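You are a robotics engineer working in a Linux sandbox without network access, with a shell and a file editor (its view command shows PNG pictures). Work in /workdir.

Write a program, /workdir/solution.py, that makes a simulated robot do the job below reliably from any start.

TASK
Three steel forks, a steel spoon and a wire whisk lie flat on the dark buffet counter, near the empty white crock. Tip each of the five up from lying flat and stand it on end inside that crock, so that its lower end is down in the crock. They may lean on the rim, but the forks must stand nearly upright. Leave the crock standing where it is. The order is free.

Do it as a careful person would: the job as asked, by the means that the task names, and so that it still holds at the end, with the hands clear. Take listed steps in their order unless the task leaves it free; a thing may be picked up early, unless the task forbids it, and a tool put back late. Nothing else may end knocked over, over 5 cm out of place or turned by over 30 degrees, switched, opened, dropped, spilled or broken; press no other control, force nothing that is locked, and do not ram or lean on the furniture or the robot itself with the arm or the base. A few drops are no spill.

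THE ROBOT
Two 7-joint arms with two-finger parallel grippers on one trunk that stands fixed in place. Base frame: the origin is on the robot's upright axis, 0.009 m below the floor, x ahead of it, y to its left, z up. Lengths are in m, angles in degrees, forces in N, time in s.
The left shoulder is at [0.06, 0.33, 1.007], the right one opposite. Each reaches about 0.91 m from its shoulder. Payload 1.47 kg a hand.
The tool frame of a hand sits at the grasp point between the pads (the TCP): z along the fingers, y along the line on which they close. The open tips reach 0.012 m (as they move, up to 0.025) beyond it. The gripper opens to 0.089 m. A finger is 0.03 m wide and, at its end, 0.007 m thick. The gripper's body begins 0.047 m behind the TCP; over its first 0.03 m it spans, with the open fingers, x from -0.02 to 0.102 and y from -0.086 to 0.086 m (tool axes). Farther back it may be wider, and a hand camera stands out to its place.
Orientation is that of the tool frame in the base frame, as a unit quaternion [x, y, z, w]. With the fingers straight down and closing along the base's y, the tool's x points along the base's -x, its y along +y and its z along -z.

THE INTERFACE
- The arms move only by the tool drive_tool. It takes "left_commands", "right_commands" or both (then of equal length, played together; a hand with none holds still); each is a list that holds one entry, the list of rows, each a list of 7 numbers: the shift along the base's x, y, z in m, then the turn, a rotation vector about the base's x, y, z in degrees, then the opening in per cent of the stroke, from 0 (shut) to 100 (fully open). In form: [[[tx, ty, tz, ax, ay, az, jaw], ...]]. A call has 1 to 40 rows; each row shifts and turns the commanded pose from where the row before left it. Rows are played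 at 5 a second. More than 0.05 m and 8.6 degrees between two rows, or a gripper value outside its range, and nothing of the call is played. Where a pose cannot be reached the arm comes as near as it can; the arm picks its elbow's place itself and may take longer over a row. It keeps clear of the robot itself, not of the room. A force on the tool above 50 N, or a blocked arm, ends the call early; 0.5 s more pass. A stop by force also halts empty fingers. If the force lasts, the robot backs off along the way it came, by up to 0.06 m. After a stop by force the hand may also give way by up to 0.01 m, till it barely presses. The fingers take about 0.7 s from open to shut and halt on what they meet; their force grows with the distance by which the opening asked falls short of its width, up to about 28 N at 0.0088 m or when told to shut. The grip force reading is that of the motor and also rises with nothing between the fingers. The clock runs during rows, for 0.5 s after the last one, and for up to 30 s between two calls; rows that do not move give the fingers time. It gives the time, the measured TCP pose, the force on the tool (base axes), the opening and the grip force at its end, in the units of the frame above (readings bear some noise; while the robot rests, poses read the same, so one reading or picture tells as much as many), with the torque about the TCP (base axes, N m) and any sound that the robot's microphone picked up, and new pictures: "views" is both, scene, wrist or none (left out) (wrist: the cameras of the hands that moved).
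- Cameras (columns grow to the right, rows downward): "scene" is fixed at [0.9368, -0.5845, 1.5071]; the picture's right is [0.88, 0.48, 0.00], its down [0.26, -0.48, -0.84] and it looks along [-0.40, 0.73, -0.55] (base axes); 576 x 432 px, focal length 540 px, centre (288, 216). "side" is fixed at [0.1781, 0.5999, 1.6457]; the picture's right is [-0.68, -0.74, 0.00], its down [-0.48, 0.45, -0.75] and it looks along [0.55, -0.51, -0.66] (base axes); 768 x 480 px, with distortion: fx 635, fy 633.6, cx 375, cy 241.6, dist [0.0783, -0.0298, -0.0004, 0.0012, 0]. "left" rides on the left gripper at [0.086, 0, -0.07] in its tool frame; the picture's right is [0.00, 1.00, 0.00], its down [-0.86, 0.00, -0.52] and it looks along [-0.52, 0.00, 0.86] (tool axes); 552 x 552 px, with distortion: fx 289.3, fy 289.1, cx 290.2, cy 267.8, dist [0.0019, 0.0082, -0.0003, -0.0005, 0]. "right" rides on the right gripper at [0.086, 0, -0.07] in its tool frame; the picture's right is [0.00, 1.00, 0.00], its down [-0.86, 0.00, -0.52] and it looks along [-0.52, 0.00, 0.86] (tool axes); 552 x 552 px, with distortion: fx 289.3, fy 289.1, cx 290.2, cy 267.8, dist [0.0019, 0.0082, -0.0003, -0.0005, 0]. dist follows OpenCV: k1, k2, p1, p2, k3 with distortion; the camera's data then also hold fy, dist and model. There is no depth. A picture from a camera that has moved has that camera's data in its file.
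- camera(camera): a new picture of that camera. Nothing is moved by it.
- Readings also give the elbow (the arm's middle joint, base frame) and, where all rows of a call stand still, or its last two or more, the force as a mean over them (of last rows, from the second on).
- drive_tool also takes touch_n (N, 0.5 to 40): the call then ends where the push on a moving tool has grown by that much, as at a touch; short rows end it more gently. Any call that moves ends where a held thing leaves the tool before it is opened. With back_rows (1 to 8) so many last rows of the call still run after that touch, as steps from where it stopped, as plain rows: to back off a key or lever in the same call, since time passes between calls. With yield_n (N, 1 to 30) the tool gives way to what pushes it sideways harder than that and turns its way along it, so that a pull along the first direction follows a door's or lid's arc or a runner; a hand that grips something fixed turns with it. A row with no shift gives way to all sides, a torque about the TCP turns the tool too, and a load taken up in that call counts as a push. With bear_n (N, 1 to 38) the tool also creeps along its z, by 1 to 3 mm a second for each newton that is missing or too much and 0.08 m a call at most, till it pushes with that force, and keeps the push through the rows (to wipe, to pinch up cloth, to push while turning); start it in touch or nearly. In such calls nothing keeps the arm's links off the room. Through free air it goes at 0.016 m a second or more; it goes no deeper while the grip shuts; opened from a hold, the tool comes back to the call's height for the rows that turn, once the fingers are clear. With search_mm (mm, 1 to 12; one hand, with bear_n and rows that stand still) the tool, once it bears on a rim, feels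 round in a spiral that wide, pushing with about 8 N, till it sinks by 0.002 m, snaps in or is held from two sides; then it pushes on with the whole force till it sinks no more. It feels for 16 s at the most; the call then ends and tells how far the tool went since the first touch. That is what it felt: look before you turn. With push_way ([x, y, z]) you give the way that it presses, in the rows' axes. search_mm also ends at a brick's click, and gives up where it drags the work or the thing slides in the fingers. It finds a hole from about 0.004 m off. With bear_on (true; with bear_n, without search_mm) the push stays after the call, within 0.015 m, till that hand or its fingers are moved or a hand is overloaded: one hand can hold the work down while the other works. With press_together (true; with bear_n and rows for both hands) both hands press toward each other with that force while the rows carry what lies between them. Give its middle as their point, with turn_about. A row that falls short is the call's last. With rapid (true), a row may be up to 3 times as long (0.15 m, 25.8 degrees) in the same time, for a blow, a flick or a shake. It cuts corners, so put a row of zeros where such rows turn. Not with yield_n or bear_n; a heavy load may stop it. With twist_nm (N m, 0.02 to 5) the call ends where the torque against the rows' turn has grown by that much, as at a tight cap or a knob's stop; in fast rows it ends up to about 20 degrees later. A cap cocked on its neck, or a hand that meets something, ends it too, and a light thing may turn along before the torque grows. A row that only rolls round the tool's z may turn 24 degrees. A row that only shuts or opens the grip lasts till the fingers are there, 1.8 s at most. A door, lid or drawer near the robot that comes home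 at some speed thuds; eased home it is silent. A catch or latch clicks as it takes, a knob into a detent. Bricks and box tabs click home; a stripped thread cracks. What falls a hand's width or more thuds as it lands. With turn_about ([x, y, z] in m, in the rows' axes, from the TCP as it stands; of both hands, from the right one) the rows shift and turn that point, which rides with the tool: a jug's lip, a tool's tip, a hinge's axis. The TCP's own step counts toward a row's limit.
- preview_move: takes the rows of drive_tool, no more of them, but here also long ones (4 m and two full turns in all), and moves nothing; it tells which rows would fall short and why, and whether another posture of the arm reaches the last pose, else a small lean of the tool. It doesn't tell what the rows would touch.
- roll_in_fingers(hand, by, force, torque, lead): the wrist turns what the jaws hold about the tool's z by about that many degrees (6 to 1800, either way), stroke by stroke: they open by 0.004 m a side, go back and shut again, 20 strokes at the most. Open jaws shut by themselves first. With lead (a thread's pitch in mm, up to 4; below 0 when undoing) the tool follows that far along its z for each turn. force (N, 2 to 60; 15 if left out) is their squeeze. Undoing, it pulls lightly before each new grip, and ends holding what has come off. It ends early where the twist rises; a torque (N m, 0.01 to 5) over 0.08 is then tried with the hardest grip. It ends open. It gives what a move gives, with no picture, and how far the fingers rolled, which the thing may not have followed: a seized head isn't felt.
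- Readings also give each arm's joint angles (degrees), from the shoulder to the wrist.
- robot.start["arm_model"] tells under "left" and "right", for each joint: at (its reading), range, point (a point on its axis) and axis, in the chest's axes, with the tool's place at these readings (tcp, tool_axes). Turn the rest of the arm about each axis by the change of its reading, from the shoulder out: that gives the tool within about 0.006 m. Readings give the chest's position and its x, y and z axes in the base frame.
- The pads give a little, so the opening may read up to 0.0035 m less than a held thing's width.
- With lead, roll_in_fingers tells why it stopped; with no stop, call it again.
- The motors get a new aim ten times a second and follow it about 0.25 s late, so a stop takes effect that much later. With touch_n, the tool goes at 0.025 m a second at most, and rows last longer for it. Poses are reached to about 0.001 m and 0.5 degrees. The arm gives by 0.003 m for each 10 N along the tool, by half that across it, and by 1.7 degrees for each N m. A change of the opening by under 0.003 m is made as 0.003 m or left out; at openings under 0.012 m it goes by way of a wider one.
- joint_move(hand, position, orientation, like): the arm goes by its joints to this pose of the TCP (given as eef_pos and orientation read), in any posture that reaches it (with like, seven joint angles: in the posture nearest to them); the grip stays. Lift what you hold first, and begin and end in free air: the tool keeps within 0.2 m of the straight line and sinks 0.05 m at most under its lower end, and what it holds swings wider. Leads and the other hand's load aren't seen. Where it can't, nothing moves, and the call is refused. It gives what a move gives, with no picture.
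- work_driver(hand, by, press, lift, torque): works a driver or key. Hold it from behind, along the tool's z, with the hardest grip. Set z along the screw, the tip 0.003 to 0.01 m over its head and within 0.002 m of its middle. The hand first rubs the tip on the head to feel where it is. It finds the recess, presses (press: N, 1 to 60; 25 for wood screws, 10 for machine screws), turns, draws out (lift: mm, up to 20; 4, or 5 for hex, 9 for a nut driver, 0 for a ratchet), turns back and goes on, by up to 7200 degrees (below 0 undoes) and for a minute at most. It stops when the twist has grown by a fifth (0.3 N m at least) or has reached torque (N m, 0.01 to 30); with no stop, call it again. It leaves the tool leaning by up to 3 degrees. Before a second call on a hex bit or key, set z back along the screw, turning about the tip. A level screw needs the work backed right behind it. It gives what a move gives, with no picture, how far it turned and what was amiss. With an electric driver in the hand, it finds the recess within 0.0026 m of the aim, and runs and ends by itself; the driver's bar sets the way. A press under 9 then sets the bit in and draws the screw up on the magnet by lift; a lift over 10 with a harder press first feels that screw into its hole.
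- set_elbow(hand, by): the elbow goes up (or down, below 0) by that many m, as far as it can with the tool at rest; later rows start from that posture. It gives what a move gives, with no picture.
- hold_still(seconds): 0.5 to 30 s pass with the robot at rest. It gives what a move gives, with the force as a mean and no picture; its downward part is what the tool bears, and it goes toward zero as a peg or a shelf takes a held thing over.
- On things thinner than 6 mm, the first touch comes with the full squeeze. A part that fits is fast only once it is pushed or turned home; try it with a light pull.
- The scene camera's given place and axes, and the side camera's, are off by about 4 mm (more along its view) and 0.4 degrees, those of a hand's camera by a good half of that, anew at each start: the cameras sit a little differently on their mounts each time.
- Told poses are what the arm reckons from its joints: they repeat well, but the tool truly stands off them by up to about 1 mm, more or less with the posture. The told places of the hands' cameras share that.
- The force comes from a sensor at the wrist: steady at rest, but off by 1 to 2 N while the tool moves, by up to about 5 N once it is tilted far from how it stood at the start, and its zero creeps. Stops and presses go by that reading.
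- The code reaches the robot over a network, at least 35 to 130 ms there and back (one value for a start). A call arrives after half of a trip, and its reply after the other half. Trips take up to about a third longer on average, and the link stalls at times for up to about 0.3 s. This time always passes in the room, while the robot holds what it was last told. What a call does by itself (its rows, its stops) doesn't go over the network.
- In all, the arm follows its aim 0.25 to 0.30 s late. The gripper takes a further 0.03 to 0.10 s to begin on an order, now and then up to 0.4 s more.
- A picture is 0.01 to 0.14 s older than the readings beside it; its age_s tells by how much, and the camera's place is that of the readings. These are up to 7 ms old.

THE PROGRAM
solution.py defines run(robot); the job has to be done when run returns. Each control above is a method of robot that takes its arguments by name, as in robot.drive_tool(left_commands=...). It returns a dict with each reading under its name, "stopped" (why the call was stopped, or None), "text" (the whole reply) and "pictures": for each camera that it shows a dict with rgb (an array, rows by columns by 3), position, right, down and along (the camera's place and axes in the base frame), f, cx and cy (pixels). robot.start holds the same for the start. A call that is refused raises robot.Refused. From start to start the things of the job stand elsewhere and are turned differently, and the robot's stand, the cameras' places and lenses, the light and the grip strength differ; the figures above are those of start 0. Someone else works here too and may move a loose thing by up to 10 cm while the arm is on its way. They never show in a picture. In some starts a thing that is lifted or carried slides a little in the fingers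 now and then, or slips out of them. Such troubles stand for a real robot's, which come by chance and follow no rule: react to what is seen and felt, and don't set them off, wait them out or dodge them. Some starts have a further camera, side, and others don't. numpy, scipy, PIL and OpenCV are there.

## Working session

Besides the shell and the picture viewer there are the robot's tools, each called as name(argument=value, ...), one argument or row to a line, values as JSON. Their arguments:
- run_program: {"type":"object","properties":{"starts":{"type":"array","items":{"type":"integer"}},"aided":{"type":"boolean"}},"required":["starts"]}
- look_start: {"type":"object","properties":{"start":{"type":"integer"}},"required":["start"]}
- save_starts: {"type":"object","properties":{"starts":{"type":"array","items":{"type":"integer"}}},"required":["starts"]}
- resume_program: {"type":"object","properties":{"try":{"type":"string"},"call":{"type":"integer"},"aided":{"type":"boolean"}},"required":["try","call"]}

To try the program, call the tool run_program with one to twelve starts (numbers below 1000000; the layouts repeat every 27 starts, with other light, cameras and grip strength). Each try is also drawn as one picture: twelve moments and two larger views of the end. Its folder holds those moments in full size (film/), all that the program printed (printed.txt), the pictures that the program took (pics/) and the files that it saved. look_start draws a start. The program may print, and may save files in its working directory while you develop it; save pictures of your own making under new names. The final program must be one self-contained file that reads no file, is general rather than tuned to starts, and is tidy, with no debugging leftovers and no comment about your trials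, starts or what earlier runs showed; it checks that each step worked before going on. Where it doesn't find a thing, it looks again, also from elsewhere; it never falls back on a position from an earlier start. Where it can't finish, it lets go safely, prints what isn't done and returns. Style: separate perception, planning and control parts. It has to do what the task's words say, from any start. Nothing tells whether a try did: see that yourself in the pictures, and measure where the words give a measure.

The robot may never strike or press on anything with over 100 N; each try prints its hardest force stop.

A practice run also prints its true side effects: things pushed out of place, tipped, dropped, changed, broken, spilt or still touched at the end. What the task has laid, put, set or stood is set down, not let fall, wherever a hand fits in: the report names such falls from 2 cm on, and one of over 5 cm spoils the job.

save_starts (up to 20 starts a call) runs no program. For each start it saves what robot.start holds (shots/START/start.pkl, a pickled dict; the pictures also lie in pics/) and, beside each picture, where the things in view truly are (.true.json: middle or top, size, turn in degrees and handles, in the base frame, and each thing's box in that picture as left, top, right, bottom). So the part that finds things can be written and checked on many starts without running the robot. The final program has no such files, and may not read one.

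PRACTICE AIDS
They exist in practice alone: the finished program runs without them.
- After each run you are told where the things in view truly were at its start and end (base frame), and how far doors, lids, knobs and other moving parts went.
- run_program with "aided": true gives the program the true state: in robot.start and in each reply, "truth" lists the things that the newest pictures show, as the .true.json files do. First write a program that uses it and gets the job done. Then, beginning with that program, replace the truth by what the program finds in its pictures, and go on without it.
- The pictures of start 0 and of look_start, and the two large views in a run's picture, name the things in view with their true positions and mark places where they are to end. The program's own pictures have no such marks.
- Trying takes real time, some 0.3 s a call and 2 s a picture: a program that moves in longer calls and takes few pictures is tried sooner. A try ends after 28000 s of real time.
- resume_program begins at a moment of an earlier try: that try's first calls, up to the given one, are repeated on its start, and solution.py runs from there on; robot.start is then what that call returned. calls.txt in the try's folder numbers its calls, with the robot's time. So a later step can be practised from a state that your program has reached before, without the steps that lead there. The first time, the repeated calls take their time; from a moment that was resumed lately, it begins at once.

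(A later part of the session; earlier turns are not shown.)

```bash
cd /workdir && sed -n 330,760p solution.py
```

```text
    for side, end in ((-1, shape.x[0]), (1, shape.x[-1])):
        points += [shape.spine(x, side), shape.spine(np.full(4, end), np.linspace(-0.85, 0.85, 4))]
        outward += [unit(np.outer(-shape.slope(x), [1, 0, 0]) + [0, side, 0]), np.tile([side, 0, 0], (4, 1))]
    return np.vstack(points), np.vstack(outward) @ shape.face.turn.T


def outline_steps(shape, view, places, turns, gap, blur):
    """For each pose: how much brighter the view is just inside the outline than just outside it."""
    points, outward = outline(shape, 30)
    inner, outer = (places[:, None] + (points + g * outward) @ turns.transpose(0, 2, 1) for g in (-gap, gap))
    return np.log((view.brightness(inner, blur) + 0.1) / (view.brightness(outer, blur) + 0.1))


def flatware_likeness(shape, views, places, turns, coarse):
    """For each pose: how clearly the outline shows as brighter than the ground, in views that face it."""
    gap, blur = (0.003, 1.5) if coarse else (0.001, 0.7)
    steps = np.array([outline_steps(shape, view, places, turns, gap, blur) for view in views])
    facing = np.square([(turns @ shape.face.turn[:, 2] * unit(places - v.origin)).sum(1) for v in views])
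    seen = np.maximum(np.isfinite(steps).any(0).sum(1), 0.7 * steps.shape[-1])
    return mean_seen(np.tanh(steps / 0.6), facing[..., None]).sum(1) / seen


def held_likeness(shape, views, places, turns, coarse):
    """For each pose in the fingers: how clearly the outline shows on any ground, and the start of a fork's tines."""
    gap, blur = (0.002, 2.0) if coarse else (0.0008, 0.7)
    steps = np.array([outline_steps(shape, view, places, turns, gap, blur) for view in views])
    scores = np.nan_to_num(np.tanh(np.abs(steps) / 0.15), nan=0.5).mean(2)
    if shape == FORK:
        along, across = np.mgrid[-0.0105:0.0105:8j, -0.55:0.55:5j].reshape(2, -1)
        head = places[:, None] + shape.spine(TINES + along, across) @ turns.transpose(0, 2, 1)
        grains = [v.grain(head, turns[:, None, :, 0], turns[:, None, :, 1], 3.0 if coarse else 1.5) for v in views]
        scores += np.nan_to_num(grains * np.sign(along)).mean(2)
    return scores.sum(0)


def ridge_likeness(shape, views, places, turns, coarse):
    """For each pose of a fork on its edge, whose faces may be dark: how well the grain follows its upper edge."""
    ridge = places[:, None] + shape.spine(shape.stations(31), np.sign(shape.face.turn[2, 1])) @ turns.transpose(0, 2, 1)
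    points, along = (ridge[:, 1:] + ridge[:, :-1]) / 2, unit(np.diff(ridge, axis=1))
    grains, blur = [], 3.0 if coarse else 1.5
    for view in views:
        across = unit(np.cross(along, points - view.origin))
        on, *beside = (view.grain(points + gap * across, along, across, blur) for gap in (0, -0.02, 0.02))
        grains.append(on - 0.5 * np.nansum(beside, 0))
    return mean_seen(np.array(grains)).mean(1)


def whisk_probes():
    """Stations along the whisk, offsets across it, the directions of the grain there, and weights."""
    def patch(x, shares, weight, fan=0, margin=0.0, angle=0.0):
        x, share = (a.ravel() for a in np.meshgrid(x, shares))
        return [x, share * (WHISK.half_width(x) + margin),
                angle + fan * np.degrees(np.arctan(share * WHISK.slope(x))), np.full(len(x), weight / len(x))]

    handle, wires = np.linspace(-0.127, -0.027, 10), np.linspace(-0.005, 0.14, 20)
    return np.hstack([patch(handle, [-0.9, -0.3, 0.3, 0.9], 0.4),
                      patch(handle, [-1, 1], -0.4, margin=0.008),
                      patch([-0.133, -0.018, 0.141], [-0.5, 0.5], 0.06, angle=90),
                      patch(wires, [-0.95, -0.6, 0.6, 0.95], 1.3, fan=1),
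                      patch(wires, [-0.95, -0.6, 0.6, 0.95], -0.8, fan=-1),  # a straight edge does not fan out
                      patch(wires, [-1, 1], -0.5, fan=1, margin=0.008)])


def whisk_likeness(shape, views, places, turns, coarse, bias=0):
    """For each pose: how well the pictures' grain follows the handle and wires, and only them.

    With a bias, views that see the whisk end on count less than those from the side.
    """
    x, offset, angle, weight = whisk_probes()
    cos, sin, _ = level(angle).T[..., None]
    spine, axis = places[:, None] + shape.spine(x) @ turns.transpose(0, 2, 1), turns[:, None, :, 0]
    normals = np.array([np.cross(axis, unit(places[:, None] - view.origin)) for view in views])
    grains = [view.grain(spine + offset[:, None] * sideways, cos * axis + sin * sideways,
                         cos * sideways - sin * axis, 3.0 if coarse else 1.5)
              for view, sideways in zip(views, unit(normals))]
    return mean_seen(np.array(grains), np.linalg.norm(normals, axis=-1) ** bias) @ weight


def fit_utensil(guess, views, spread, pivot=0.0, likeness=None):
    """Refines a pose by shifts and turns of about that spread, in its own axes at that station."""
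    shape, centre = guess.shape, guess.shape.spine(pivot)
    likeness = likeness or (whisk_likeness if shape is WHISK else flatware_likeness)

    def poses(changes):
        turns = guess.pose.turn @ Rot.from_rotvec(changes[:, 3:], degrees=True).as_matrix()
        return guess.pose(centre + changes[:, :3]) - turns @ centre, turns

    def score(steps, coarse):
        return likeness(shape, views, *poses(steps * spread), coarse)

    best = np.zeros(6)
    for coarse, width in ((True, 1.0), (False, 0.3)):
        best, _ = climb(lambda s: score(s, coarse) - 0.004 * (s ** 2).sum(1), best, [width] * 6, 7)
    places, turns = poses(best[None] * spread)
    return Utensil(shape, Pose(places[0], turns[0]), score(best[None], likeness is flatware_likeness)[0])


def scan(shape, grid, plans, probes, weights):
    """Slides and turns probes over plans of the counter; gives the poses of highest weighted sum."""
    half = int(np.abs(probes).max() / CELL) + 5
    axes = unit(np.array([grid[1, 0], grid[0, 1]]) - grid[0, 0])
    headings, scores = np.arange(0, 360, 4.0), []
    for heading in headings:
        cells = tuple((axes @ spin(UP, heading) @ probes.T / CELL).round().astype(int) + half)
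        scores.append(0)
        for plan, weight in zip(plans, weights(heading)):
            kernel = np.zeros((2 * half + 1,) * 2, np.float32)
            np.add.at(kernel, cells, weight)
            scores[-1] += cv2.filter2D(plan.astype(np.float32), -1, kernel, borderType=cv2.BORDER_CONSTANT)
    top, which = np.max(scores, 0), np.argmax(scores, 0)
    peaks = sorted(zip(*np.nonzero(top == ndimage.maximum_filter(top, 7))), key=lambda cell: -top[cell])
    return distinct(Utensil(shape, Pose(grid[p], spin(UP, headings[which[p]])), top[p]) for p in peaks[:60])


def distinct(utensils):
    """Of utensils that lie in one place, keeps the one that shows best."""
    kept = []
    for utensil in sorted(utensils, key=lambda u: -u.score):
        if all(utensil.overlap(other) < 0.35 for other in kept):
            kept.append(utensil)
    return kept


def plan_grid(middle, heading, near, far, half_width):
    """Places on the counter in rows across that heading."""
    return middle + np.moveaxis(np.mgrid[near:far:CELL, -half_width:half_width:CELL], 0, -1) @ spin(UP, heading).T[:2]


def plan_grain(views, grid):
    """The grain at these places, along the base's x and along its diagonal."""
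    return [mean_seen(np.array([v.grain(grid, level(a), level(a + 90), 2.0) for v in views])) for a in (0.0, 45.0)]


def find_counter(views, crock):
    """The pose of the counter's front edge before the crock, with x into the counter; or None.

    Doors, drawers and the floor show straight lines too, but only the edge has plain stone behind it.
    """
    edges = []
    for heading in heading_of(crock) + np.arange(-36, 37, 0.75):
        grid = plan_grid(crock, heading, -0.4, -0.06, 0.3)[:, ::4]
        grains = [v.grain(grid, level(heading + 90), level(heading), 1.5) for v in views]
        streaks = np.nan_to_num(np.fmin.reduce(grains)).mean(1)
        onset = streaks[:-24] - np.max([streaks[behind:behind - 24] for behind in range(4, 24)], 0)
        edges.append((onset.max(), Pose(grid[onset.argmax()].mean(0), spin(UP, heading))))
    score, edge = max(edges, key=lambda pair: pair[0])
    return edge if score > 0.35 else None


LYING = np.array([0.008, 0.003, 0.003, 0, 0, 3])


def search_grid(counter):
    return plan_grid(counter([0, 0.1, 0]), heading_of(counter.turn[:, 0]), -0.06, 0.52, 0.5)


def within(utensils, counter, low, high=(1, 1)):
    """Those of the utensils that have their middle between these corners, in from the edge and to the left."""
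    places = ((utensil, counter.inverse()(utensil.pose.place)[:2]) for utensil in utensils)
    return [utensil for utensil, place in places if (place > low).all() and (place < high).all()]


def both_ways(seeds, shapes):
    """Each of the shapes in the place of each seed, pointing either way."""
    return [Utensil(shape, seed.pose @ Pose(np.zeros(3), spin(UP, way)))
            for seed in seeds for shape in shapes for way in (0, 180)]


def find_flatware(views, counter):
    """Forks and spoons on each of their faces, fitted to the bright streaks on the counter."""
    grid = search_grid(counter)
    dimmest = np.fmin.reduce([v.brightness(grid + 0.007 * UP) for v in views])  # glare is not in all views
    streaks = ndimage.white_tophat(np.log(np.nan_to_num(dimmest, nan=1.0) + 0.1), 15) * np.isfinite(dimmest)
    points, outward = outline(FORK, 30)
    seeds = scan(FORK, grid, [streaks], np.vstack([points - 0.003 * outward, points + 0.005 * outward]),
                 lambda heading: [np.repeat([1, -1], len(points)) / len(points)])
    guesses = both_ways(within(seeds, counter, (0.005, -0.32))[:8], FLATWARE)
    fits = [fit_utensil(guess, views, LYING * 1.5) for guess in guesses]
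    return [replace(fit, score=fit.score - 0.04 * fit.shape.turned_over) for fit in fits]


def find_ridges(views, counter):
    """Forks on their edges, fitted to the thin lines on the open part of the counter; the clearest first."""
    grid, corners = search_grid(counter), ((0.025, -0.19), (0.28, 0.31))
    probes = np.array([(x, y, 0) for y in (0, -0.025, 0.025) for x in FORK.stations(30)])
    seeds = scan(FORK, grid, plan_grain(views, grid + 0.012 * UP), probes,
                 lambda heading: np.outer(level(2 * heading), np.repeat([1, -0.5, -0.5], 30)))
    guesses = both_ways(within(seeds, counter, *corners)[:6], [face for face in FORK.faces() if face.on_edge])
    fits = [fit_utensil(guess, views, LYING * 2, likeness=ridge_likeness) for guess in guesses]
    return distinct(fit for fit in within(fits, counter, *corners) if fit.score > 0.74)


def find_whisk(views, counter):
    """What looks like the whisk lying on the counter, the clearest first."""
    grid = search_grid(counter)
    x, offset, angle, weight = whisk_probes()
    seeds = scan(WHISK, grid, plan_grain(views, grid + 0.02 * UP), np.column_stack([x, offset, 0 * x]),
                 lambda heading: level(2 * (heading + angle)).T * weight)
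    return distinct(fit_utensil(seed, views, LYING * 1.5) for seed in within(seeds, counter, (0.005, -0.18))[:4])


def find_utensils(views, scene, missing, thorough=False):
    """Those of the missing utensils that lie on the counter; one that is known may show less clearly."""
    counter, ring = scene.counter, scene.crock + CROCK_RADIUS * level(np.arange(0, 360, 15))
    for view in views:
        view.hide(np.vstack([ring + 0.03 * UP, ring + CROCK_HEIGHT * UP]))
    known = [fit_utensil(utensil, views, LYING) for utensil in scene.lying]
    new = find_flatware(views, counter) + (find_whisk(views, counter) if WHISK in missing else [])
    clear = [u for u in known if u.score > 0.45] + [u for u in new if u.score > 0.54]
    clear.sort(key=lambda u: (u.shape is not WHISK, -u.score))
    found, missing = [], list(missing)
    for utensil in clear + (find_ridges(views, counter) if thorough else []):
        if utensil.shape in missing and all(utensil.overlap(other) < 0.35 for other in found):
            utensil.pose.place[2] = counter.place[2]
            found.append(utensil)
            missing.remove(utensil.shape)
    return found


def find_slid(held, views, station):
    """The utensil as it now hangs, if it has slid or swung in the fingers at that station; else None."""
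    if held.shape is WHISK:
        angles, spread, likeness, least = (0, -10, -20, 8), [0.004, 0.002, 0.002, 0, 4, 2], whisk_likeness, 0.008
    else:
        angles, spread, likeness, least = range(-5, 21, 5), [0.003, 0.0015, 0.003, 0, 2.5, 1], held_likeness, 0.012
    fits = [fit_utensil(held.swung(station, angle), views, np.array(spread), station, likeness) for angle in angles]
    seen = max(fits, key=lambda fit: fit.score - np.linalg.norm(held.pose.twist_to(fit.pose)) / 300)
    shift = np.linalg.norm(seen.at(held.shape.foot) - held.at(held.shape.foot))
    return seen if shift > least and seen.score > 0.35 else None


def leaning_poses(shape, crock):
    """Places and turns with the utensil's foot on the crock's floor and its shaft anywhere on the rim."""
    bearing, lean = np.mgrid[0:360:4.0, 6:36:3.0].reshape(2, -1)
    turns = spin(UP, bearing) @ spin([0, 1, 0], lean + (-86 if shape is WHISK else 90))
    reach = CROCK_BORE - shape.half_width(0) - CROCK_HEIGHT * np.tan(np.radians(lean))
    return crock + CROCK_FLOOR * UP + reach[:, None] * level(bearing) - turns @ shape.spine(shape.foot), turns


def find_standing_whisk(views, crock):
    """The whisk as it leans anywhere on the crock's rim, or None."""
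    places, turns = leaning_poses(WHISK, crock)
    likeness, spread = partial(whisk_likeness, bias=4), np.array([0.002, 0.006, 0.006, 0, 4, 4])
    fits = [fit_utensil(Utensil(WHISK, Pose(places[i], turns[i])), views, spread, likeness=likeness)
            for i in np.argsort(-likeness(WHISK, views, places, turns, True))[:3]]
    seen = max(fits, key=lambda whisk: whisk.score)
    return seen if seen.score > 0.44 else None


def find_standing_flatware(expected, views, earlier):
    """The fork or spoon, if a new handle's end shows over the rim where that pose puts it; else None."""
    station, handle_end = np.mean(HANDLE_END.x), Utensil(HANDLE_END, expected.pose @ expected.shape.face)
    changes = [view.change_since(before, expected.at(station)) for view, before in zip(views, earlier)]
    score = fit_utensil(handle_end, changes, np.array([0.003, 0.006, 0.006, 15, 3, 3]), station).score
    return replace(expected, score=score) if score > 0.55 else None

# ======================================================================================
# Planning
# ======================================================================================

class Kinematics:
    """Forward and inverse kinematics of one arm, for many postures at once (radians)."""

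    def __init__(self, start, side):
        model = start["arm_model"][side]
        chest, axes = np.array(start["chest position"]), np.array(start["chest axes"])
        self.at = np.radians(model["at"])
        low, high = np.array(model["range"]).T
        self.range = np.radians(low), np.radians(high)
        self.low = np.radians(np.maximum(low + 10, [-180, -180, -180, 30, -115, -52, -180]))
        self.high = np.radians(np.minimum(high - 10, [180, 180, 180, 180, 115, 180, 180]))
        self.points = chest + np.array(model["point"]) @ axes
        self.axes = np.array(model["axis"]) @ axes
        self.axes /= np.linalg.norm(self.axes, axis=1, keepdims=True)
        self.tcp = chest + np.array(model["tcp"]) @ axes
        self.tool = Rot.from_matrix((np.array(model["tool_axes"]) @ axes).T).as_matrix()
        self.shoulder = self.points[0]
        self.cross = np.array([np.cross(np.eye(3), a) for a in self.axes])

    def forward(self, q):
        """TCP places, tool axes, joint places and joint axes for the postures q (n x 7)."""
        turn, shift = np.tile(np.eye(3), (len(q), 1, 1)), np.zeros((len(q), 3))
        points, axes = [], []
        for point, axis, k, angle in zip(self.points, self.axes, self.cross, (q - self.at).T):
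            points.append(turn @ point + shift)
            axes.append(turn @ axis)
            angle = angle[:, None, None]
            turn = turn @ (np.eye(3) + np.sin(angle) * k + (1 - np.cos(angle)) * (k @ k))
            shift = points[-1] - turn @ point
        return turn @ self.tcp + shift, turn @ self.tool, np.stack(points, 1), np.stack(axes, 1)

    def tools(self, q):
        return [Pose(*tool) for tool in zip(*self.forward(np.array(q))[:2])]

    def forearms(self, q):
        """For each posture: the arm from the elbow to the wrist, as rows of x, y, z and radius."""
        return [np.column_stack([np.linspace(joints[3], joints[5], 5), [0.065] * 5]) for joints in self.forward(q)[2]]

    def descend(self, q, place, turn, steps, relax=0.0, lever=0.25, bounds=None):
        """Damped least squares toward a pose; relax draws the elbow up, lever weighs the turn."""
        for step in range(steps + 1):
            tcp, tool, points, axes = self.forward(q)
            twist = Rot.from_matrix(turn @ tool.transpose(0, 2, 1)).as_rotvec()
            error = np.hstack([place - tcp, lever * twist])
            if step == steps:
                return q, np.linalg.norm(error, axis=1)
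            jac = np.concatenate([np.cross(axes, tcp[:, None] - points), lever * axes], 2)
            wish = -relax * (step < steps - 6) * self.strain_slope(q)
            rest = error - np.einsum("nji,nj->ni", jac, wish)
            normal = jac.transpose(0, 2, 1) @ jac + 2e-4 * np.eye(6)
            change = wish + (jac @ np.linalg.solve(normal, rest[..., None]))[..., 0]
            change /= np.maximum(1, np.abs(change).max(1, keepdims=True) / 0.4)
            q = np.clip(q + change, *(bounds or (self.low, self.high)))

    def follow(self, way):
        """The postures that the arm picks by itself when only its tool is led along the way."""
        taken = [way[:1]]
        for tool in self.tools(way[1:]):
            taken.append(self.descend(taken[-1], tool.place, tool.turn, 3, bounds=self.range)[0])
        return np.vstack(taken)

    EASE = np.array([0.0, 0.0, 0.6, 0.0, 0.25, 0.0, 0.0])

    def overshoot(self, q):
        return q - np.clip(q, self.low + 0.3, self.high - 0.3)

    def strain(self, q):
        return (self.EASE * q**2 + 4 * self.overshoot(q)**2).sum(-1)

    def strain_slope(self, q):
        return self.EASE * q + 4 * self.overshoot(q)

    def postures(self, place, turn):
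        """Postures that reach the pose, the easiest first."""
        d = place - self.shoulder
        heading = np.arctan2(d[1], d[0]) * np.sign(self.axes[0][2])
        seeds = np.array([[heading, 0.3, 0, 1.8, q5, 0.5, q7] for q5 in (-1, 0, 1) for q7 in (-2.2, 0, 2.2)])
        q, error = self.descend(seeds, place, turn, 40, 0.3)
        q = q[error < 5e-4]
        return q[np.argsort(self.strain(q))]


def hand_balls(opening):
    """The gripper as rows of x, y, z and radius in the tool's axes."""
    pad, tip = opening / 2, 0.025 - 1.6 * opening ** 2
    balls = [(0.09, 0, -0.08, 0.026), (0.06, 0, -0.115, 0.02), (-0.043, 0, -0.098, 0.023)]
    balls += [(0, 0, z, 0.042) for z in (-0.11, -0.15, -0.19, -0.23, -0.27)]
    for side in (-1, 1):
        balls += [(x, side * (pad + 0.004), tip - 0.004, 0.004) for x in (-0.011, 0, 0.011)]
        balls += [(x, side * (pad + 0.006), z, 0.006) for x in (-0.009, 0.009) for z in (0.006, -0.01)]
        balls += [(0, side * (pad + 0.016), -0.03, 0.016), (0, side * (0.035 + pad / 2), -0.055, 0.02),
                  (0, side * 0.02, -0.075, 0.034)]
    return np.array(balls)


def utensil_balls(utensil):
    """The utensil as rows of x, y, z and radius."""
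    if utensil.shape is WHISK:
        x = WHISK.stations(24)
        return np.column_stack([utensil.at(x), WHISK.half_width(x)])
    points = utensil.pose(outline(utensil.shape, 20)[0])
    return np.column_stack([points, np.full(len(points), 0.0015)])


def carried(balls, pose):
    return np.column_stack([pose(balls[:, :3]), balls[:, 3]])


# The buffet's other things may stand anywhere in these boxes: their low and high corners,
# reckoned from the crock into the counter, to the left and up.
SURROUNDINGS = np.array([[(0.125, -1, 0.1), (1, 1, 1)],  # cereal dispensers
                         [(-1, 0.385, -1), (1, 1, 0.34)],  # milk jug, fruit bowl and chafing dish
                         [(0, -1, -1), (1, -0.16, 0.2)],  # toaster
                         [(-0.29, -1, -1), (-0.03, -0.21, 0.03)],  # bread board
                         [(-0.17, -1, -1), (-0.05, -0.25, 0.1)]])  # loaves


@dataclass
class Scene:
    """What is known of the room."""
    counter: Pose
    crock: np.ndarray
    lying: list
    standing: list
    idle_hand: np.ndarray

    def gap(self, balls, lying=True, give=0.0):
        """The least gap between these balls and the things of the scene; utensils may give a little."""
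        centres, radii = balls[:, :3], balls[:, 3]
        x, y, z = (centres - self.crock).T
        beside = np.maximum(np.hypot(x, y) - CROCK_RADIUS - 0.004, CROCK_BORE - np.hypot(x, y))
        gaps = [np.hypot(beside.clip(0), (z - CROCK_HEIGHT).clip(0))]
        others = np.vstack([self.idle_hand] + [utensil_balls(u) for u in self.standing + self.lying * lying])
        gaps.append((cdist(centres, others[:, :3]) - others[:, 3]).min(1) + give)
        return (np.min(gaps + [z] * lying, 0) - radii).min()

    def room(self, balls):
        """How far these balls keep out of the surroundings; below zero if they reach in."""
        places = ((balls[:, :3] - self.crock) @ self.counter.turn)[:, None]
        return (np.maximum(SURROUNDINGS[:, 0] - places, places - SURROUNDINGS[:, 1]).max(2) - balls[:, 3:]).min()


@dataclass
class Grasp:
    tool: Pose  # where the fingers shut
    held: Utensil  # in the tool's axes
    station: float  # where along the utensil the fingers hold it
    opening: float
    grounded: bool = False  # the fingertips shut along the counter
    posture: np.ndarray = None  # with the tool at HOVER above its pose

    @property
    def foot(self):
        return self.held.shape.foot

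    @property
    def width(self):
        return min(self.opening, 2 * self.held.shape.half_width(self.station))

    @property
    def by_wires(self):
        return self.held.shape is WHISK and self.station > 0

    @property
    def slack(self):
        """How much wider the fingers open to let go in the crock."""
        return 0.048 if self.by_wires else 0.007

    def balls(self):
        return np.vstack([hand_balls(self.width), utensil_balls(self.held)])
```

```bash
cd /workdir && sed -n 760,1130p solution.py
```

```text
@dataclass
class Step:
    action: str  # "stand", "shift" or "slide"
    utensil: Utensil
    grasp: Grasp
    laid: Grasp = None  # the same grasp where the utensil is left on the counter


@dataclass
class Insertion:
    way_in: list  # tool poses from above the rim to the crock's floor
    way_over: list  # from there toward the rim
    way_out: list
    standing: Utensil  # as it comes to rest
    posture: np.ndarray  # at the first pose
    cost: float


HOVER = 0.06
SAME_POSTURE = 2.0  # no joint differs by more between postures with the wrist wound the same way
FINGER_CORNER = np.array([-0.015, 0.0, 0.024])
BRINK = -0.045  # the station of a fork or spoon that is laid on the counter's edge
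# Where on the rim each kind leans, by choice: bearings from the far side toward the left.
RESTS = {SPOON: (-45, -65, -25, 60, -110, 180), WHISK: (45, 65, 20, 0, -45),
         FORK: (125, -125, 180, 137, -137, 170, -170, 112, -112, 155, -155, -97, 97, -85, 85)}
# How far from there its foot is set, and through what share of its lean the fingers guide it.
INSETS = {SPOON: 0.027, WHISK: 0.031, FORK: 0.023}
GUIDED = {SPOON: (0.75, 0.55), WHISK: (0.87, 0.72, 0.55), FORK: (0.75, 0.55)}


class Planner:
    """Chooses grasps, places in the crock and ways between them that one arm can do."""

    def __init__(self, kinematics, scene):
        self.arm, self.scene = kinematics, scene
        self.random, self.variety = np.random.default_rng(0), 0.0
        self.blocked = []  # how the held utensil was to stand where it did not get down

    @property
    def outward(self):
        return heading_of(self.scene.crock - self.arm.shoulder)

    def ranked(self, choices):
        """Orders pairs of cost and choice; with some variety a choice that failed is not repeated."""
        return [choice for _, choice in sorted(choices, key=lambda c: c[0] + self.variety * self.random.random())]

    def posture_for(self, poses, near, within=np.inf):
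        """A posture for the first pose from which the arm can follow the others, or None."""
        def free(postures):
            return np.array([self.scene.room(forearm) for forearm in self.arm.forearms(postures)]) > 0

        first = self.arm.postures(poses[0].place, poses[0].turn)
        elbow_up = np.abs(first[:, 2]) < 0.6 + 0.25 * self.variety
        first = first[free(first) & elbow_up & (np.abs(first - near).max(1) < within)]
        q, cost = first, self.arm.strain(first) + 0.1 * ((first - near) ** 2).sum(1)
        for pose in poses[1:] if len(first) else []:
            q, error = self.arm.descend(q, pose.place, pose.turn, 15)
            cost += np.where((error < 5e-4) & free(q), self.arm.strain(q) / len(poses), np.inf)
        return first[cost.argmin()] if np.isfinite(cost).any() else None

    def tip_grasps(self, utensil, ways, tilts, stations, height=0.0):
        """The fingertips go down to that height on both sides of the utensil; first choices first."""
        skews = (0,) if utensil.shape.turned_over else (0, -15, 15, -30, 30)
        for way, tilt, skew, station in itertools.product(ways, tilts, skews, stations):
            heading = heading_of(utensil.pose.turn[:, 0]) + way
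            spot = utensil.pose([station, 0, height + abs(FINGER_CORNER[0] * np.sin(np.radians(tilt)))])
            square, tool = (Pose(spot - FINGER_CORNER[2] * turn[:, 2], turn)
                            for turn in (tool_turn(heading, tilt), tool_turn(heading + skew, tilt)))
            opening = 2 * utensil.shape.half_width(station) + 0.021 + abs(skew) / 2000
            cost = abs(wrap(heading - self.outward)) / 120 + tilts.index(tilt) / 3 + abs(skew) / 8
            yield (cost + 2 * stations.index(station),
                   Grasp(tool, Utensil(utensil.shape, square.inverse() @ utensil.pose), station, opening, not height))

    def round_grasps(self, whisk, ways, cants, stations):
        """The fingers come down round the whisk, and may lean to either side of it; first choices first."""
        axis = whisk.pose.turn[:, 0]
        for way, tilt, cant, station in itertools.product(ways, range(-20, 31, 10), cants, stations):
            heading = heading_of(axis) + way
            turn = spin(axis, cant) @ tool_turn(heading, tilt)
            tool = Pose(whisk.at(station) - 0.008 * turn[:, 2], turn)
            opening = 2 * WHISK.half_width(station + 0.015) + 0.02
            balls = carried(hand_balls(opening), tool)
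            tool = tool.moved(max(0, whisk.pose.place[2] - (balls[:, 2] - balls[:, 3]).min()) * UP)
            cost = abs(wrap(heading - self.outward)) / 90 + abs(tilt) / 20 + (cant / 10) ** 2 + stations.index(station)
            yield cost + 1.3, Grasp(tool, Utensil(WHISK, tool.inverse() @ whisk.pose), station, opening)

    def lifting_grasps(self, utensil):
        """Grasps to carry the utensil lying: on the whisk's handle, or where flatware rises from the counter."""
        if utensil.shape is WHISK:
            return self.round_grasps(utensil, (0, 180), range(-45, 46, 15), (-0.05, -0.08, -0.115))
        stations = (-0.002, 0.018)
        if utensil.shape.turned_over:
            stations = () if utensil.shape.on_edge else (HEAD,) if utensil.shape == FORK else (-0.002, -0.02)
        return self.tip_grasps(utensil, (0, 180), (0, 20, 35, 50, -20), stations)

    def pressing_grasps(self, utensil):
        """The shut fingers press on the utensil with the edge of their tips."""
        shape = utensil.shape
        stations = (-0.075, -0.045, -0.1, -0.12) if shape is WHISK else (-0.05, -0.02, HEAD)
        for station, veer, tilt in itertools.product(stations, range(-90, 91, 15), (10, 30, 45, 58)):
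            spot = utensil.pose(shape.spine(station) * [1, 1, shape is WHISK])
            turn = tool_turn(self.outward + veer, tilt)
            tool = Pose(spot - turn @ FINGER_CORNER, turn)
            if self.scene.counter.inverse()(spot)[0] > 0.015:
                yield (stations.index(station) + abs(veer) / 60 + tilt / 30,
                       Grasp(tool, Utensil(shape, tool.inverse() @ utensil.pose), station, 0.0))

    def handle_grasps(self, utensil):
        """The pads take the whole end of a handle that stands out over the counter's edge."""
        station = utensil.shape.x[0] + 0.011
        for tilt in (45, 38, 30):
            turn = tool_turn(heading_of(utensil.pose.turn[:, 0]), tilt)
            tool = Pose(utensil.at(station) - 0.0125 * UP - turn @ FINGER_CORNER, turn)
            yield -tilt / 10, Grasp(tool, Utensil(utensil.shape, tool.inverse() @ utensil.pose), station, 0.036)

    def whisk_grasps(self, whisk):
        """The fingers slant onto the top of the handle from over the wires, or take the cone of wires."""
        yield from self.tip_grasps(whisk, (180,), (38, 32), (-0.036,), 0.009)
        yield from self.round_grasps(whisk, (0,), range(-16, 17, 8), (0.04, 0.07))

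    def around(self, utensil):
        """The scene with every other utensil as an obstacle, even close to the counter."""
        others = [u for u in self.scene.standing + self.scene.lying if u is not utensil]
        return replace(self.scene, lying=[], standing=others)

    def roomy(self, balls, utensil=None, margin=0.01):
        """Whether these balls keep that margin from everything but the counter and that utensil."""
        return min(self.around(utensil).gap(balls, False), self.scene.room(balls)) > margin

    def free_poses(self, poses, balls):
        """Those of the poses at which there is room for these balls; failing that, the first."""
        return [pose for pose in poses if self.roomy(carried(balls, pose))] or poses[:1]

    def doable(self, choices, utensil, near):
        """Those of the grasps that the open hand can come down to, the best first."""
        def intrusion(grasp):
            return max(0, 0.005 - self.scene.room(carried(hand_balls(grasp.opening), grasp.tool)))

        others = self.around(utensil)
        for grasp in self.ranked((cost + intrusion(grasp) / 0.005, grasp) for cost, grasp in choices):
            poses = [grasp.tool.moved(HOVER * UP), grasp.tool]
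            above, down = (carried(hand_balls(grasp.opening), pose) for pose in poses)
            if min(others.room(above) + 0.005, others.gap(above, False), others.gap(down, False)) > 0.001:
                grasp.posture = self.posture_for(poses, near)
                if grasp.posture is not None:
                    yield grasp

    def overhangs(self, utensil):
        """Whether the handle lies flat and stands out far enough for the fingers to pass the counter's edge."""
        end, brink = self.scene.counter.inverse()(utensil.at(np.array([utensil.shape.x[0], BRINK])))[:, 0]
        return end < -0.028 and brink - end > 0.03 and not utensil.shape.on_edge

    def end_grasp(self, utensil, near, pose=None):
        """The best grasp to stand the utensil in the crock with, as it lies or from that pose; or None."""
        laid = Utensil(utensil.shape, pose or utensil.pose)
        if laid.shape is not WHISK and not self.overhangs(laid):
            return None
        choices = self.whisk_grasps(laid) if laid.shape is WHISK else self.handle_grasps(laid)
        grasps = (grasp for grasp in self.doable(choices, utensil, near) if self.variety or self.forgiving(grasp))
        plans = ((self.insertion(grasp, grasp.posture), grasp) for grasp in grasps)
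        found = list(itertools.islice((pair for pair in plans if pair[0]), 1 if laid.shape is WHISK else 3))
        return min(found, key=lambda pair: pair[0].cost)[1] if found else None

    def forgiving(self, grasp):
        """Whether there is still a way into the crock if a whisk held by its wires swings a little."""
        swung = replace(grasp, held=grasp.held.swung(grasp.station, 7))
        return not grasp.by_wires or self.insertion(swung, grasp.posture) is not None

    def brink_poses(self, utensil):
        """Places for a fork or spoon with its handle out over the counter's edge."""
        counter = self.scene.counter
        for left, swing in itertools.product(np.arange(-0.18, 0.31, 0.02), (0, -15, 15)):
            turn = spin(UP, swing) @ counter.turn
            pose = Pose(counter([0, left, 0]) - BRINK * turn[:, 0], turn)
            yield np.linalg.norm(pose.place - utensil.pose.place) / 0.05 + abs(left) / 0.15 + abs(swing) / 15, pose

    def lengthwise_poses(self, whisk):
        """Places for the whisk at which it points toward the arm or away from it."""
        counter, swings = self.scene.counter, (0, 25, -25, 180, 155, -155)
        for inland, left, swing in itertools.product((0.13, 0.16), (0.14, 0.18, 0.22, 0.26), swings):
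            pose = Pose(counter([inland, left, 0]), spin(UP, swing) @ counter.turn)
            yield np.linalg.norm(pose.place - whisk.pose.place) / 0.05 + abs(whisk.pose.twist_to(pose)[2]) / 40, pose

    def handier_poses(self, utensil):
        """Places on the counter that are nearer to the arm than where the utensil lies."""
        reach = np.linalg.norm(utensil.pose.place - self.arm.shoulder)
        for inland, left in itertools.product((0.005, 0.045), np.arange(-0.15, 0.28, 0.03)):
            place = self.scene.counter([utensil.shape.x[-1] + inland, left, 0])
            if np.linalg.norm(place - self.arm.shoulder) < reach - 0.03:
                yield np.linalg.norm(place - self.arm.shoulder) / 0.03, Pose(place, utensil.pose.turn)

    def standing_step(self, utensil, near):
        """Takes the utensil from where it lies into the crock, if that can be done."""
        grasp = self.end_grasp(utensil, near)
        return grasp and Step("stand", utensil, grasp)

    def shifting_step(self, utensil, near):
        """Lays the utensil where its end is easier to take, if that can be done."""
        grasps = list(itertools.islice(self.doable(self.lifting_grasps(utensil), utensil, near), 6))
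        ready = self.lengthwise_poses(utensil) if utensil.shape is WHISK else self.brink_poses(utensil)
        for choices, final in ((ready, True), (self.handier_poses(utensil), False)):
            for pose in self.ranked(choices):
                if not self.roomy(utensil_balls(Utensil(utensil.shape, pose)), utensil, 0.02):
                    continue
                for grasp in grasps:
                    laid = replace(grasp, tool=pose @ grasp.held.pose.inverse())
                    if any(self.doable([(0, laid)], utensil, grasp.posture)):
                        if not final or self.end_grasp(utensil, laid.posture, pose):
                            return Step("shift", utensil, grasp, laid)
                        break
        return None

    def sliding_step(self, utensil, near):
        """Presses on a utensil that is hard to lift, and slides it toward the open counter."""
        if not self.variety and any(self.doable(self.lifting_grasps(utensil), utensil, near)):
            return None
        counter, others = self.scene.counter, self.around(utensil)
        least = min(0.003, others.gap(utensil_balls(utensil), False) - 0.001)
        toward = heading_of(counter([0.1, 0.05, 0]) - utensil.pose.place)
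        ways = level(toward + np.array([0, 35, -35, 70, -70, 105, -105]))
        for grasp in self.doable(self.pressing_grasps(utensil), utensil, near):
            for shift in np.vstack([0.06 * ways, 0.02 * ways]):
                swept = np.vstack([carried(grasp.balls(), grasp.tool.moved(part)) for part in np.linspace(0, shift, 7)])
                laid = replace(grasp, tool=grasp.tool.moved(shift))
                if (counter.inverse()(utensil.pose.place + shift)[0] > 0.04 and others.gap(swept, False) > least
                        and any(self.doable([(0, laid)], utensil, grasp.posture))):
                    return Step("slide", utensil, grasp, laid)
        return None

    def next_step(self, near):
        """A step for the kind of utensil that is due, or one that makes room for it; or None."""
        lying = self.ranked((WANTED.index(u.shape) * 5 - self.overhangs(u), u) for u in self.scene.lying)
        due = [u for u in lying if u.shape == lying[0].shape]
        inland = [u for u in lying if u.shape is not WHISK and not self.overhangs(u)]
        for plan, utensils in self.ranked([(0, (self.standing_step, due)), (4, (self.shifting_step, due + inland)),
                                           (5, (self.sliding_step, due + inland)), (9, (self.standing_step, lying)),
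                                           (10, (self.shifting_step, lying))]):
            for utensil in dict.fromkeys(utensils):
                step = plan(utensil, near)
                if step:
                    return step
        return None

    @staticmethod
    def upright(grasp, foot, heading, toward=0.0, lean=0.0):
        """The tool's pose with the utensil on that foot, leaning that way, and the fingers on that heading."""
        low, high = grasp.held.at(grasp.foot), grasp.held.at(-grasp.foot)
        turn = Rot.align_vectors([UP, level(heading)], [unit(high - low), UP], [1e4, 1])[0].as_matrix()
        turn = spin(level(toward + 90), lean) @ turn
        return Pose(foot - turn @ low, turn)

    def resting_lean(self, grasp, foot, heading, toward):
        """How far the utensil leans that way until it touches the crock's wall."""
        balls = carried(utensil_balls(grasp.held), self.upright(grasp, np.zeros(3), heading))
        leans = np.arange(0, 40, 0.25)
        x, y, z = (balls[:, :3] @ spin(level(toward + 90), -leans) + foot - self.scene.crock).T
        touching = (np.hypot(x, y) + balls[:, 3:] > CROCK_BORE) & (z < CROCK_HEIGHT + 0.004)
        return leans[touching.any(0).argmax()]

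    def stances(self, grasp):
        """Ways for the held utensil to stand: its foot, the fingers' heading, the way it leans, the
        share of that lean through which the fingers guide it, and how far others may have to give."""
        shape = grasp.held.shape
        taken = [other.at(other.shape.foot) for other in self.scene.standing + self.blocked]
        face = heading_of((self.upright(grasp, np.zeros(3), 0) @ grasp.held.pose).turn[:, 2])
        for (rank, bearing), heading in itertools.product(enumerate(RESTS[shape]), range(-50, 51, 10)):
            askew = 0 if grasp.by_wires else wrap(2 * (heading + face - bearing)) / 2
            aslant = 0 if shape == SPOON else askew  # only the spoon rolls on its foot
            toward, inset = self.outward + bearing + aslant, INSETS[shape] + 0.007 * abs(np.tan(np.radians(aslant)))
            foot = self.at_crock(*CROCK_BORE * level(bearing)[:2], CROCK_FLOOR) - inset * level(toward)
            crowding = sum(max(0, 0.02 - np.linalg.norm((foot - other)[:2])) for other in taken)
            for guided, give in itertools.product(GUIDED[shape], (0, 0.004, 0.008)):
                cost = rank + abs(askew) / 20 + abs(heading) / 30 + 3 * (1 - guided) + (give + crowding) / 0.0005
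                if abs(askew) <= 40:
                    yield cost, (cost, foot, self.outward + heading, toward, guided, give)

    def insertion(self, grasp, near, within=np.inf):
        """The best way to stand the held utensil in a free place in the crock, or None."""
        def clear(balls, poses, margin):
            swept = np.vstack([carried(balls, pose) for pose in poses])
            return min(self.scene.gap(swept, False, give), self.scene.room(swept)) > margin

        out_of_reach = set()
        for cost, foot, heading, toward, guided, give in self.ranked(self.stances(grasp)):
            lean = self.resting_lean(grasp, foot, heading, toward)
            way_over = [self.upright(grasp, foot, heading, toward, share * guided * lean) for share in (0.3, 0.65, 1)]
            back = way_over[-1].moved(-0.06 * way_over[-1].turn[:, 2])
            way_out = [back, back.moved(0.04 * UP - 0.04 * level(self.outward))]
            if not (clear(utensil_balls(grasp.held), way_over, 0.001)
                    and clear(hand_balls(grasp.width + grasp.slack), way_over[-1:] + way_out, 0.003)):
                continue
            for tilt_back in (0, 8, 16):
                way_in = [self.upright(grasp, foot + (CROCK_HEIGHT + 0.01) * UP, heading, self.outward, -tilt_back),
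                          self.upright(grasp, foot + 0.06 * UP, heading), way_over[0].moved(0.012 * UP), way_over[0]]
                if (*foot, heading, tilt_back) not in out_of_reach and clear(grasp.balls(), way_in, 0.002):
                    posture = self.posture_for(way_in + way_over[-1:] + way_out, near, within)
                    if posture is not None:
                        rest = self.upright(grasp, foot, heading, toward, lean) @ grasp.held.pose
                        return Insertion(way_in, way_over[1:], way_out, Utensil(grasp.held.shape, rest), posture, cost)
                    out_of_reach.add((*foot, heading, tilt_back))
        return None

    def at_crock(self, ahead, left, up):
        return self.scene.crock + spin(UP, self.outward) @ [ahead, left, up]

    def tipping_poses(self, grasp, heading):
        """Poses with the held utensil on end just over the counter, near where it lay.

        It leans away from the counter's edge, so that it would not topple to the floor.
        """
        ahead, left, _ = (grasp.tool(grasp.held.pose.place) - self.scene.crock) @ spin(UP, self.outward)
        if grasp.by_wires:  # the counter bears the handle meanwhile, or it would turn in the fingers
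            choices = itertools.product((0, 25, -25), (15, 30), (left, 0.16), (0.02, 0.06, -0.02, 0.1))
            return [self.upright(grasp, self.at_crock(ahead - back, side, 0.007), heading + veer, heading + veer, lean)
                    for veer, lean, side, back in choices]
        inland = heading_of(self.scene.counter.turn[:, 0])
        choices = itertools.product((0.03, 0.075), (-0.11, -0.15), (np.clip(left, -0.08, 0.15), -0.08),
                                    ((50, 20), (-60, 20), (0, 0)), (0, -25, 25))
        return [self.upright(grasp, self.at_crock(ahead, side, up), heading + veer,
                             inland + aside * np.sign(side + 0.045), lean)
                for up, ahead, side, (aside, lean), veer in choices]

    def peering_poses(self, left):
        """Poses from which the hand's camera looks over the rim into the crock."""
        return [Pose(self.at_crock(ahead, left, up), tool_turn(self.outward - 200 * left, tilt))
                for ahead in (-0.14, -0.18) for up in (0.22, 0.27) for tilt in (55, 45)]

    def sweep(self, postures, balls):
        """For each posture: the middle of the hand's load on the plan, and its lowest height."""
        centres = np.array([tool(balls[:, :3]) for tool in self.arm.tools(postures)])
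        return np.column_stack([centres[..., :2].mean(1), (centres[..., 2] - balls[:, 3]).min(1)])

    def passable(self, way, balls):
        """Whether the load and the forearm keep clear all the way, or as clear as at its ends."""
        def gaps(postures):
            for tool, forearm in zip(self.arm.tools(postures), self.arm.forearms(postures)):
                moving = np.vstack([carried(balls, tool), forearm])
                yield self.scene.gap(moving), self.scene.room(moving)

        margins = np.min([(0.015, 0.015), *gaps(way[[0, -1]])], 0) - 0.003
        return all((pair > margins).all() for pair in gaps(way))

    def glidable(self, way):
        """Whether the forearm still keeps clear if the elbow is left to stray, and strays a third more."""
        planned, taken = (np.vstack(self.arm.forearms(postures)) for postures in (way, self.arm.follow(way)))
        meant, feared = (min(self.scene.gap(balls), self.scene.room(balls))
                         for balls in (planned, taken + (taken - planned) / 3))
        return feared > min(0.01, meant - 0.01)

    def routes(self, start, goal, balls):
        """Ways, as rows of postures, that lead to the goal without touching anything.

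        The joints turn evenly while the middle of the hand's load goes straight and its lowest
        point changes height evenly; where that is blocked the way bulges up, aside or toward the robot.
        """
        straight = np.linspace(*self.sweep([start, goal], balls), 25)
        bulges = itertools.product((0, -0.05, -0.1, -0.16), (0, 0.06, -0.06, 0.12, -0.12), (0, 0.03, 0.08, 0.15))
        for bulge in sorted(bulges, key=np.linalg.norm):
            way = np.linspace(start, goal, len(straight))
            wanted = straight + np.outer(np.sin(np.linspace(0, np.pi, len(way))), spin(UP, self.outward) @ bulge)
            for _ in range(3):
                tcp, turn = self.arm.forward(way)[:2]
                way[1:-1] = self.arm.descend(way, tcp + wanted - self.sweep(way, balls), turn, 4, lever=0.05)[0][1:-1]
            if self.passable(way, balls):
                yield way

    def stops(self, way, balls):
        """As few postures of the way as keep to it when the joints turn evenly from one to the next."""
        wanted = self.sweep(way, balls)
```

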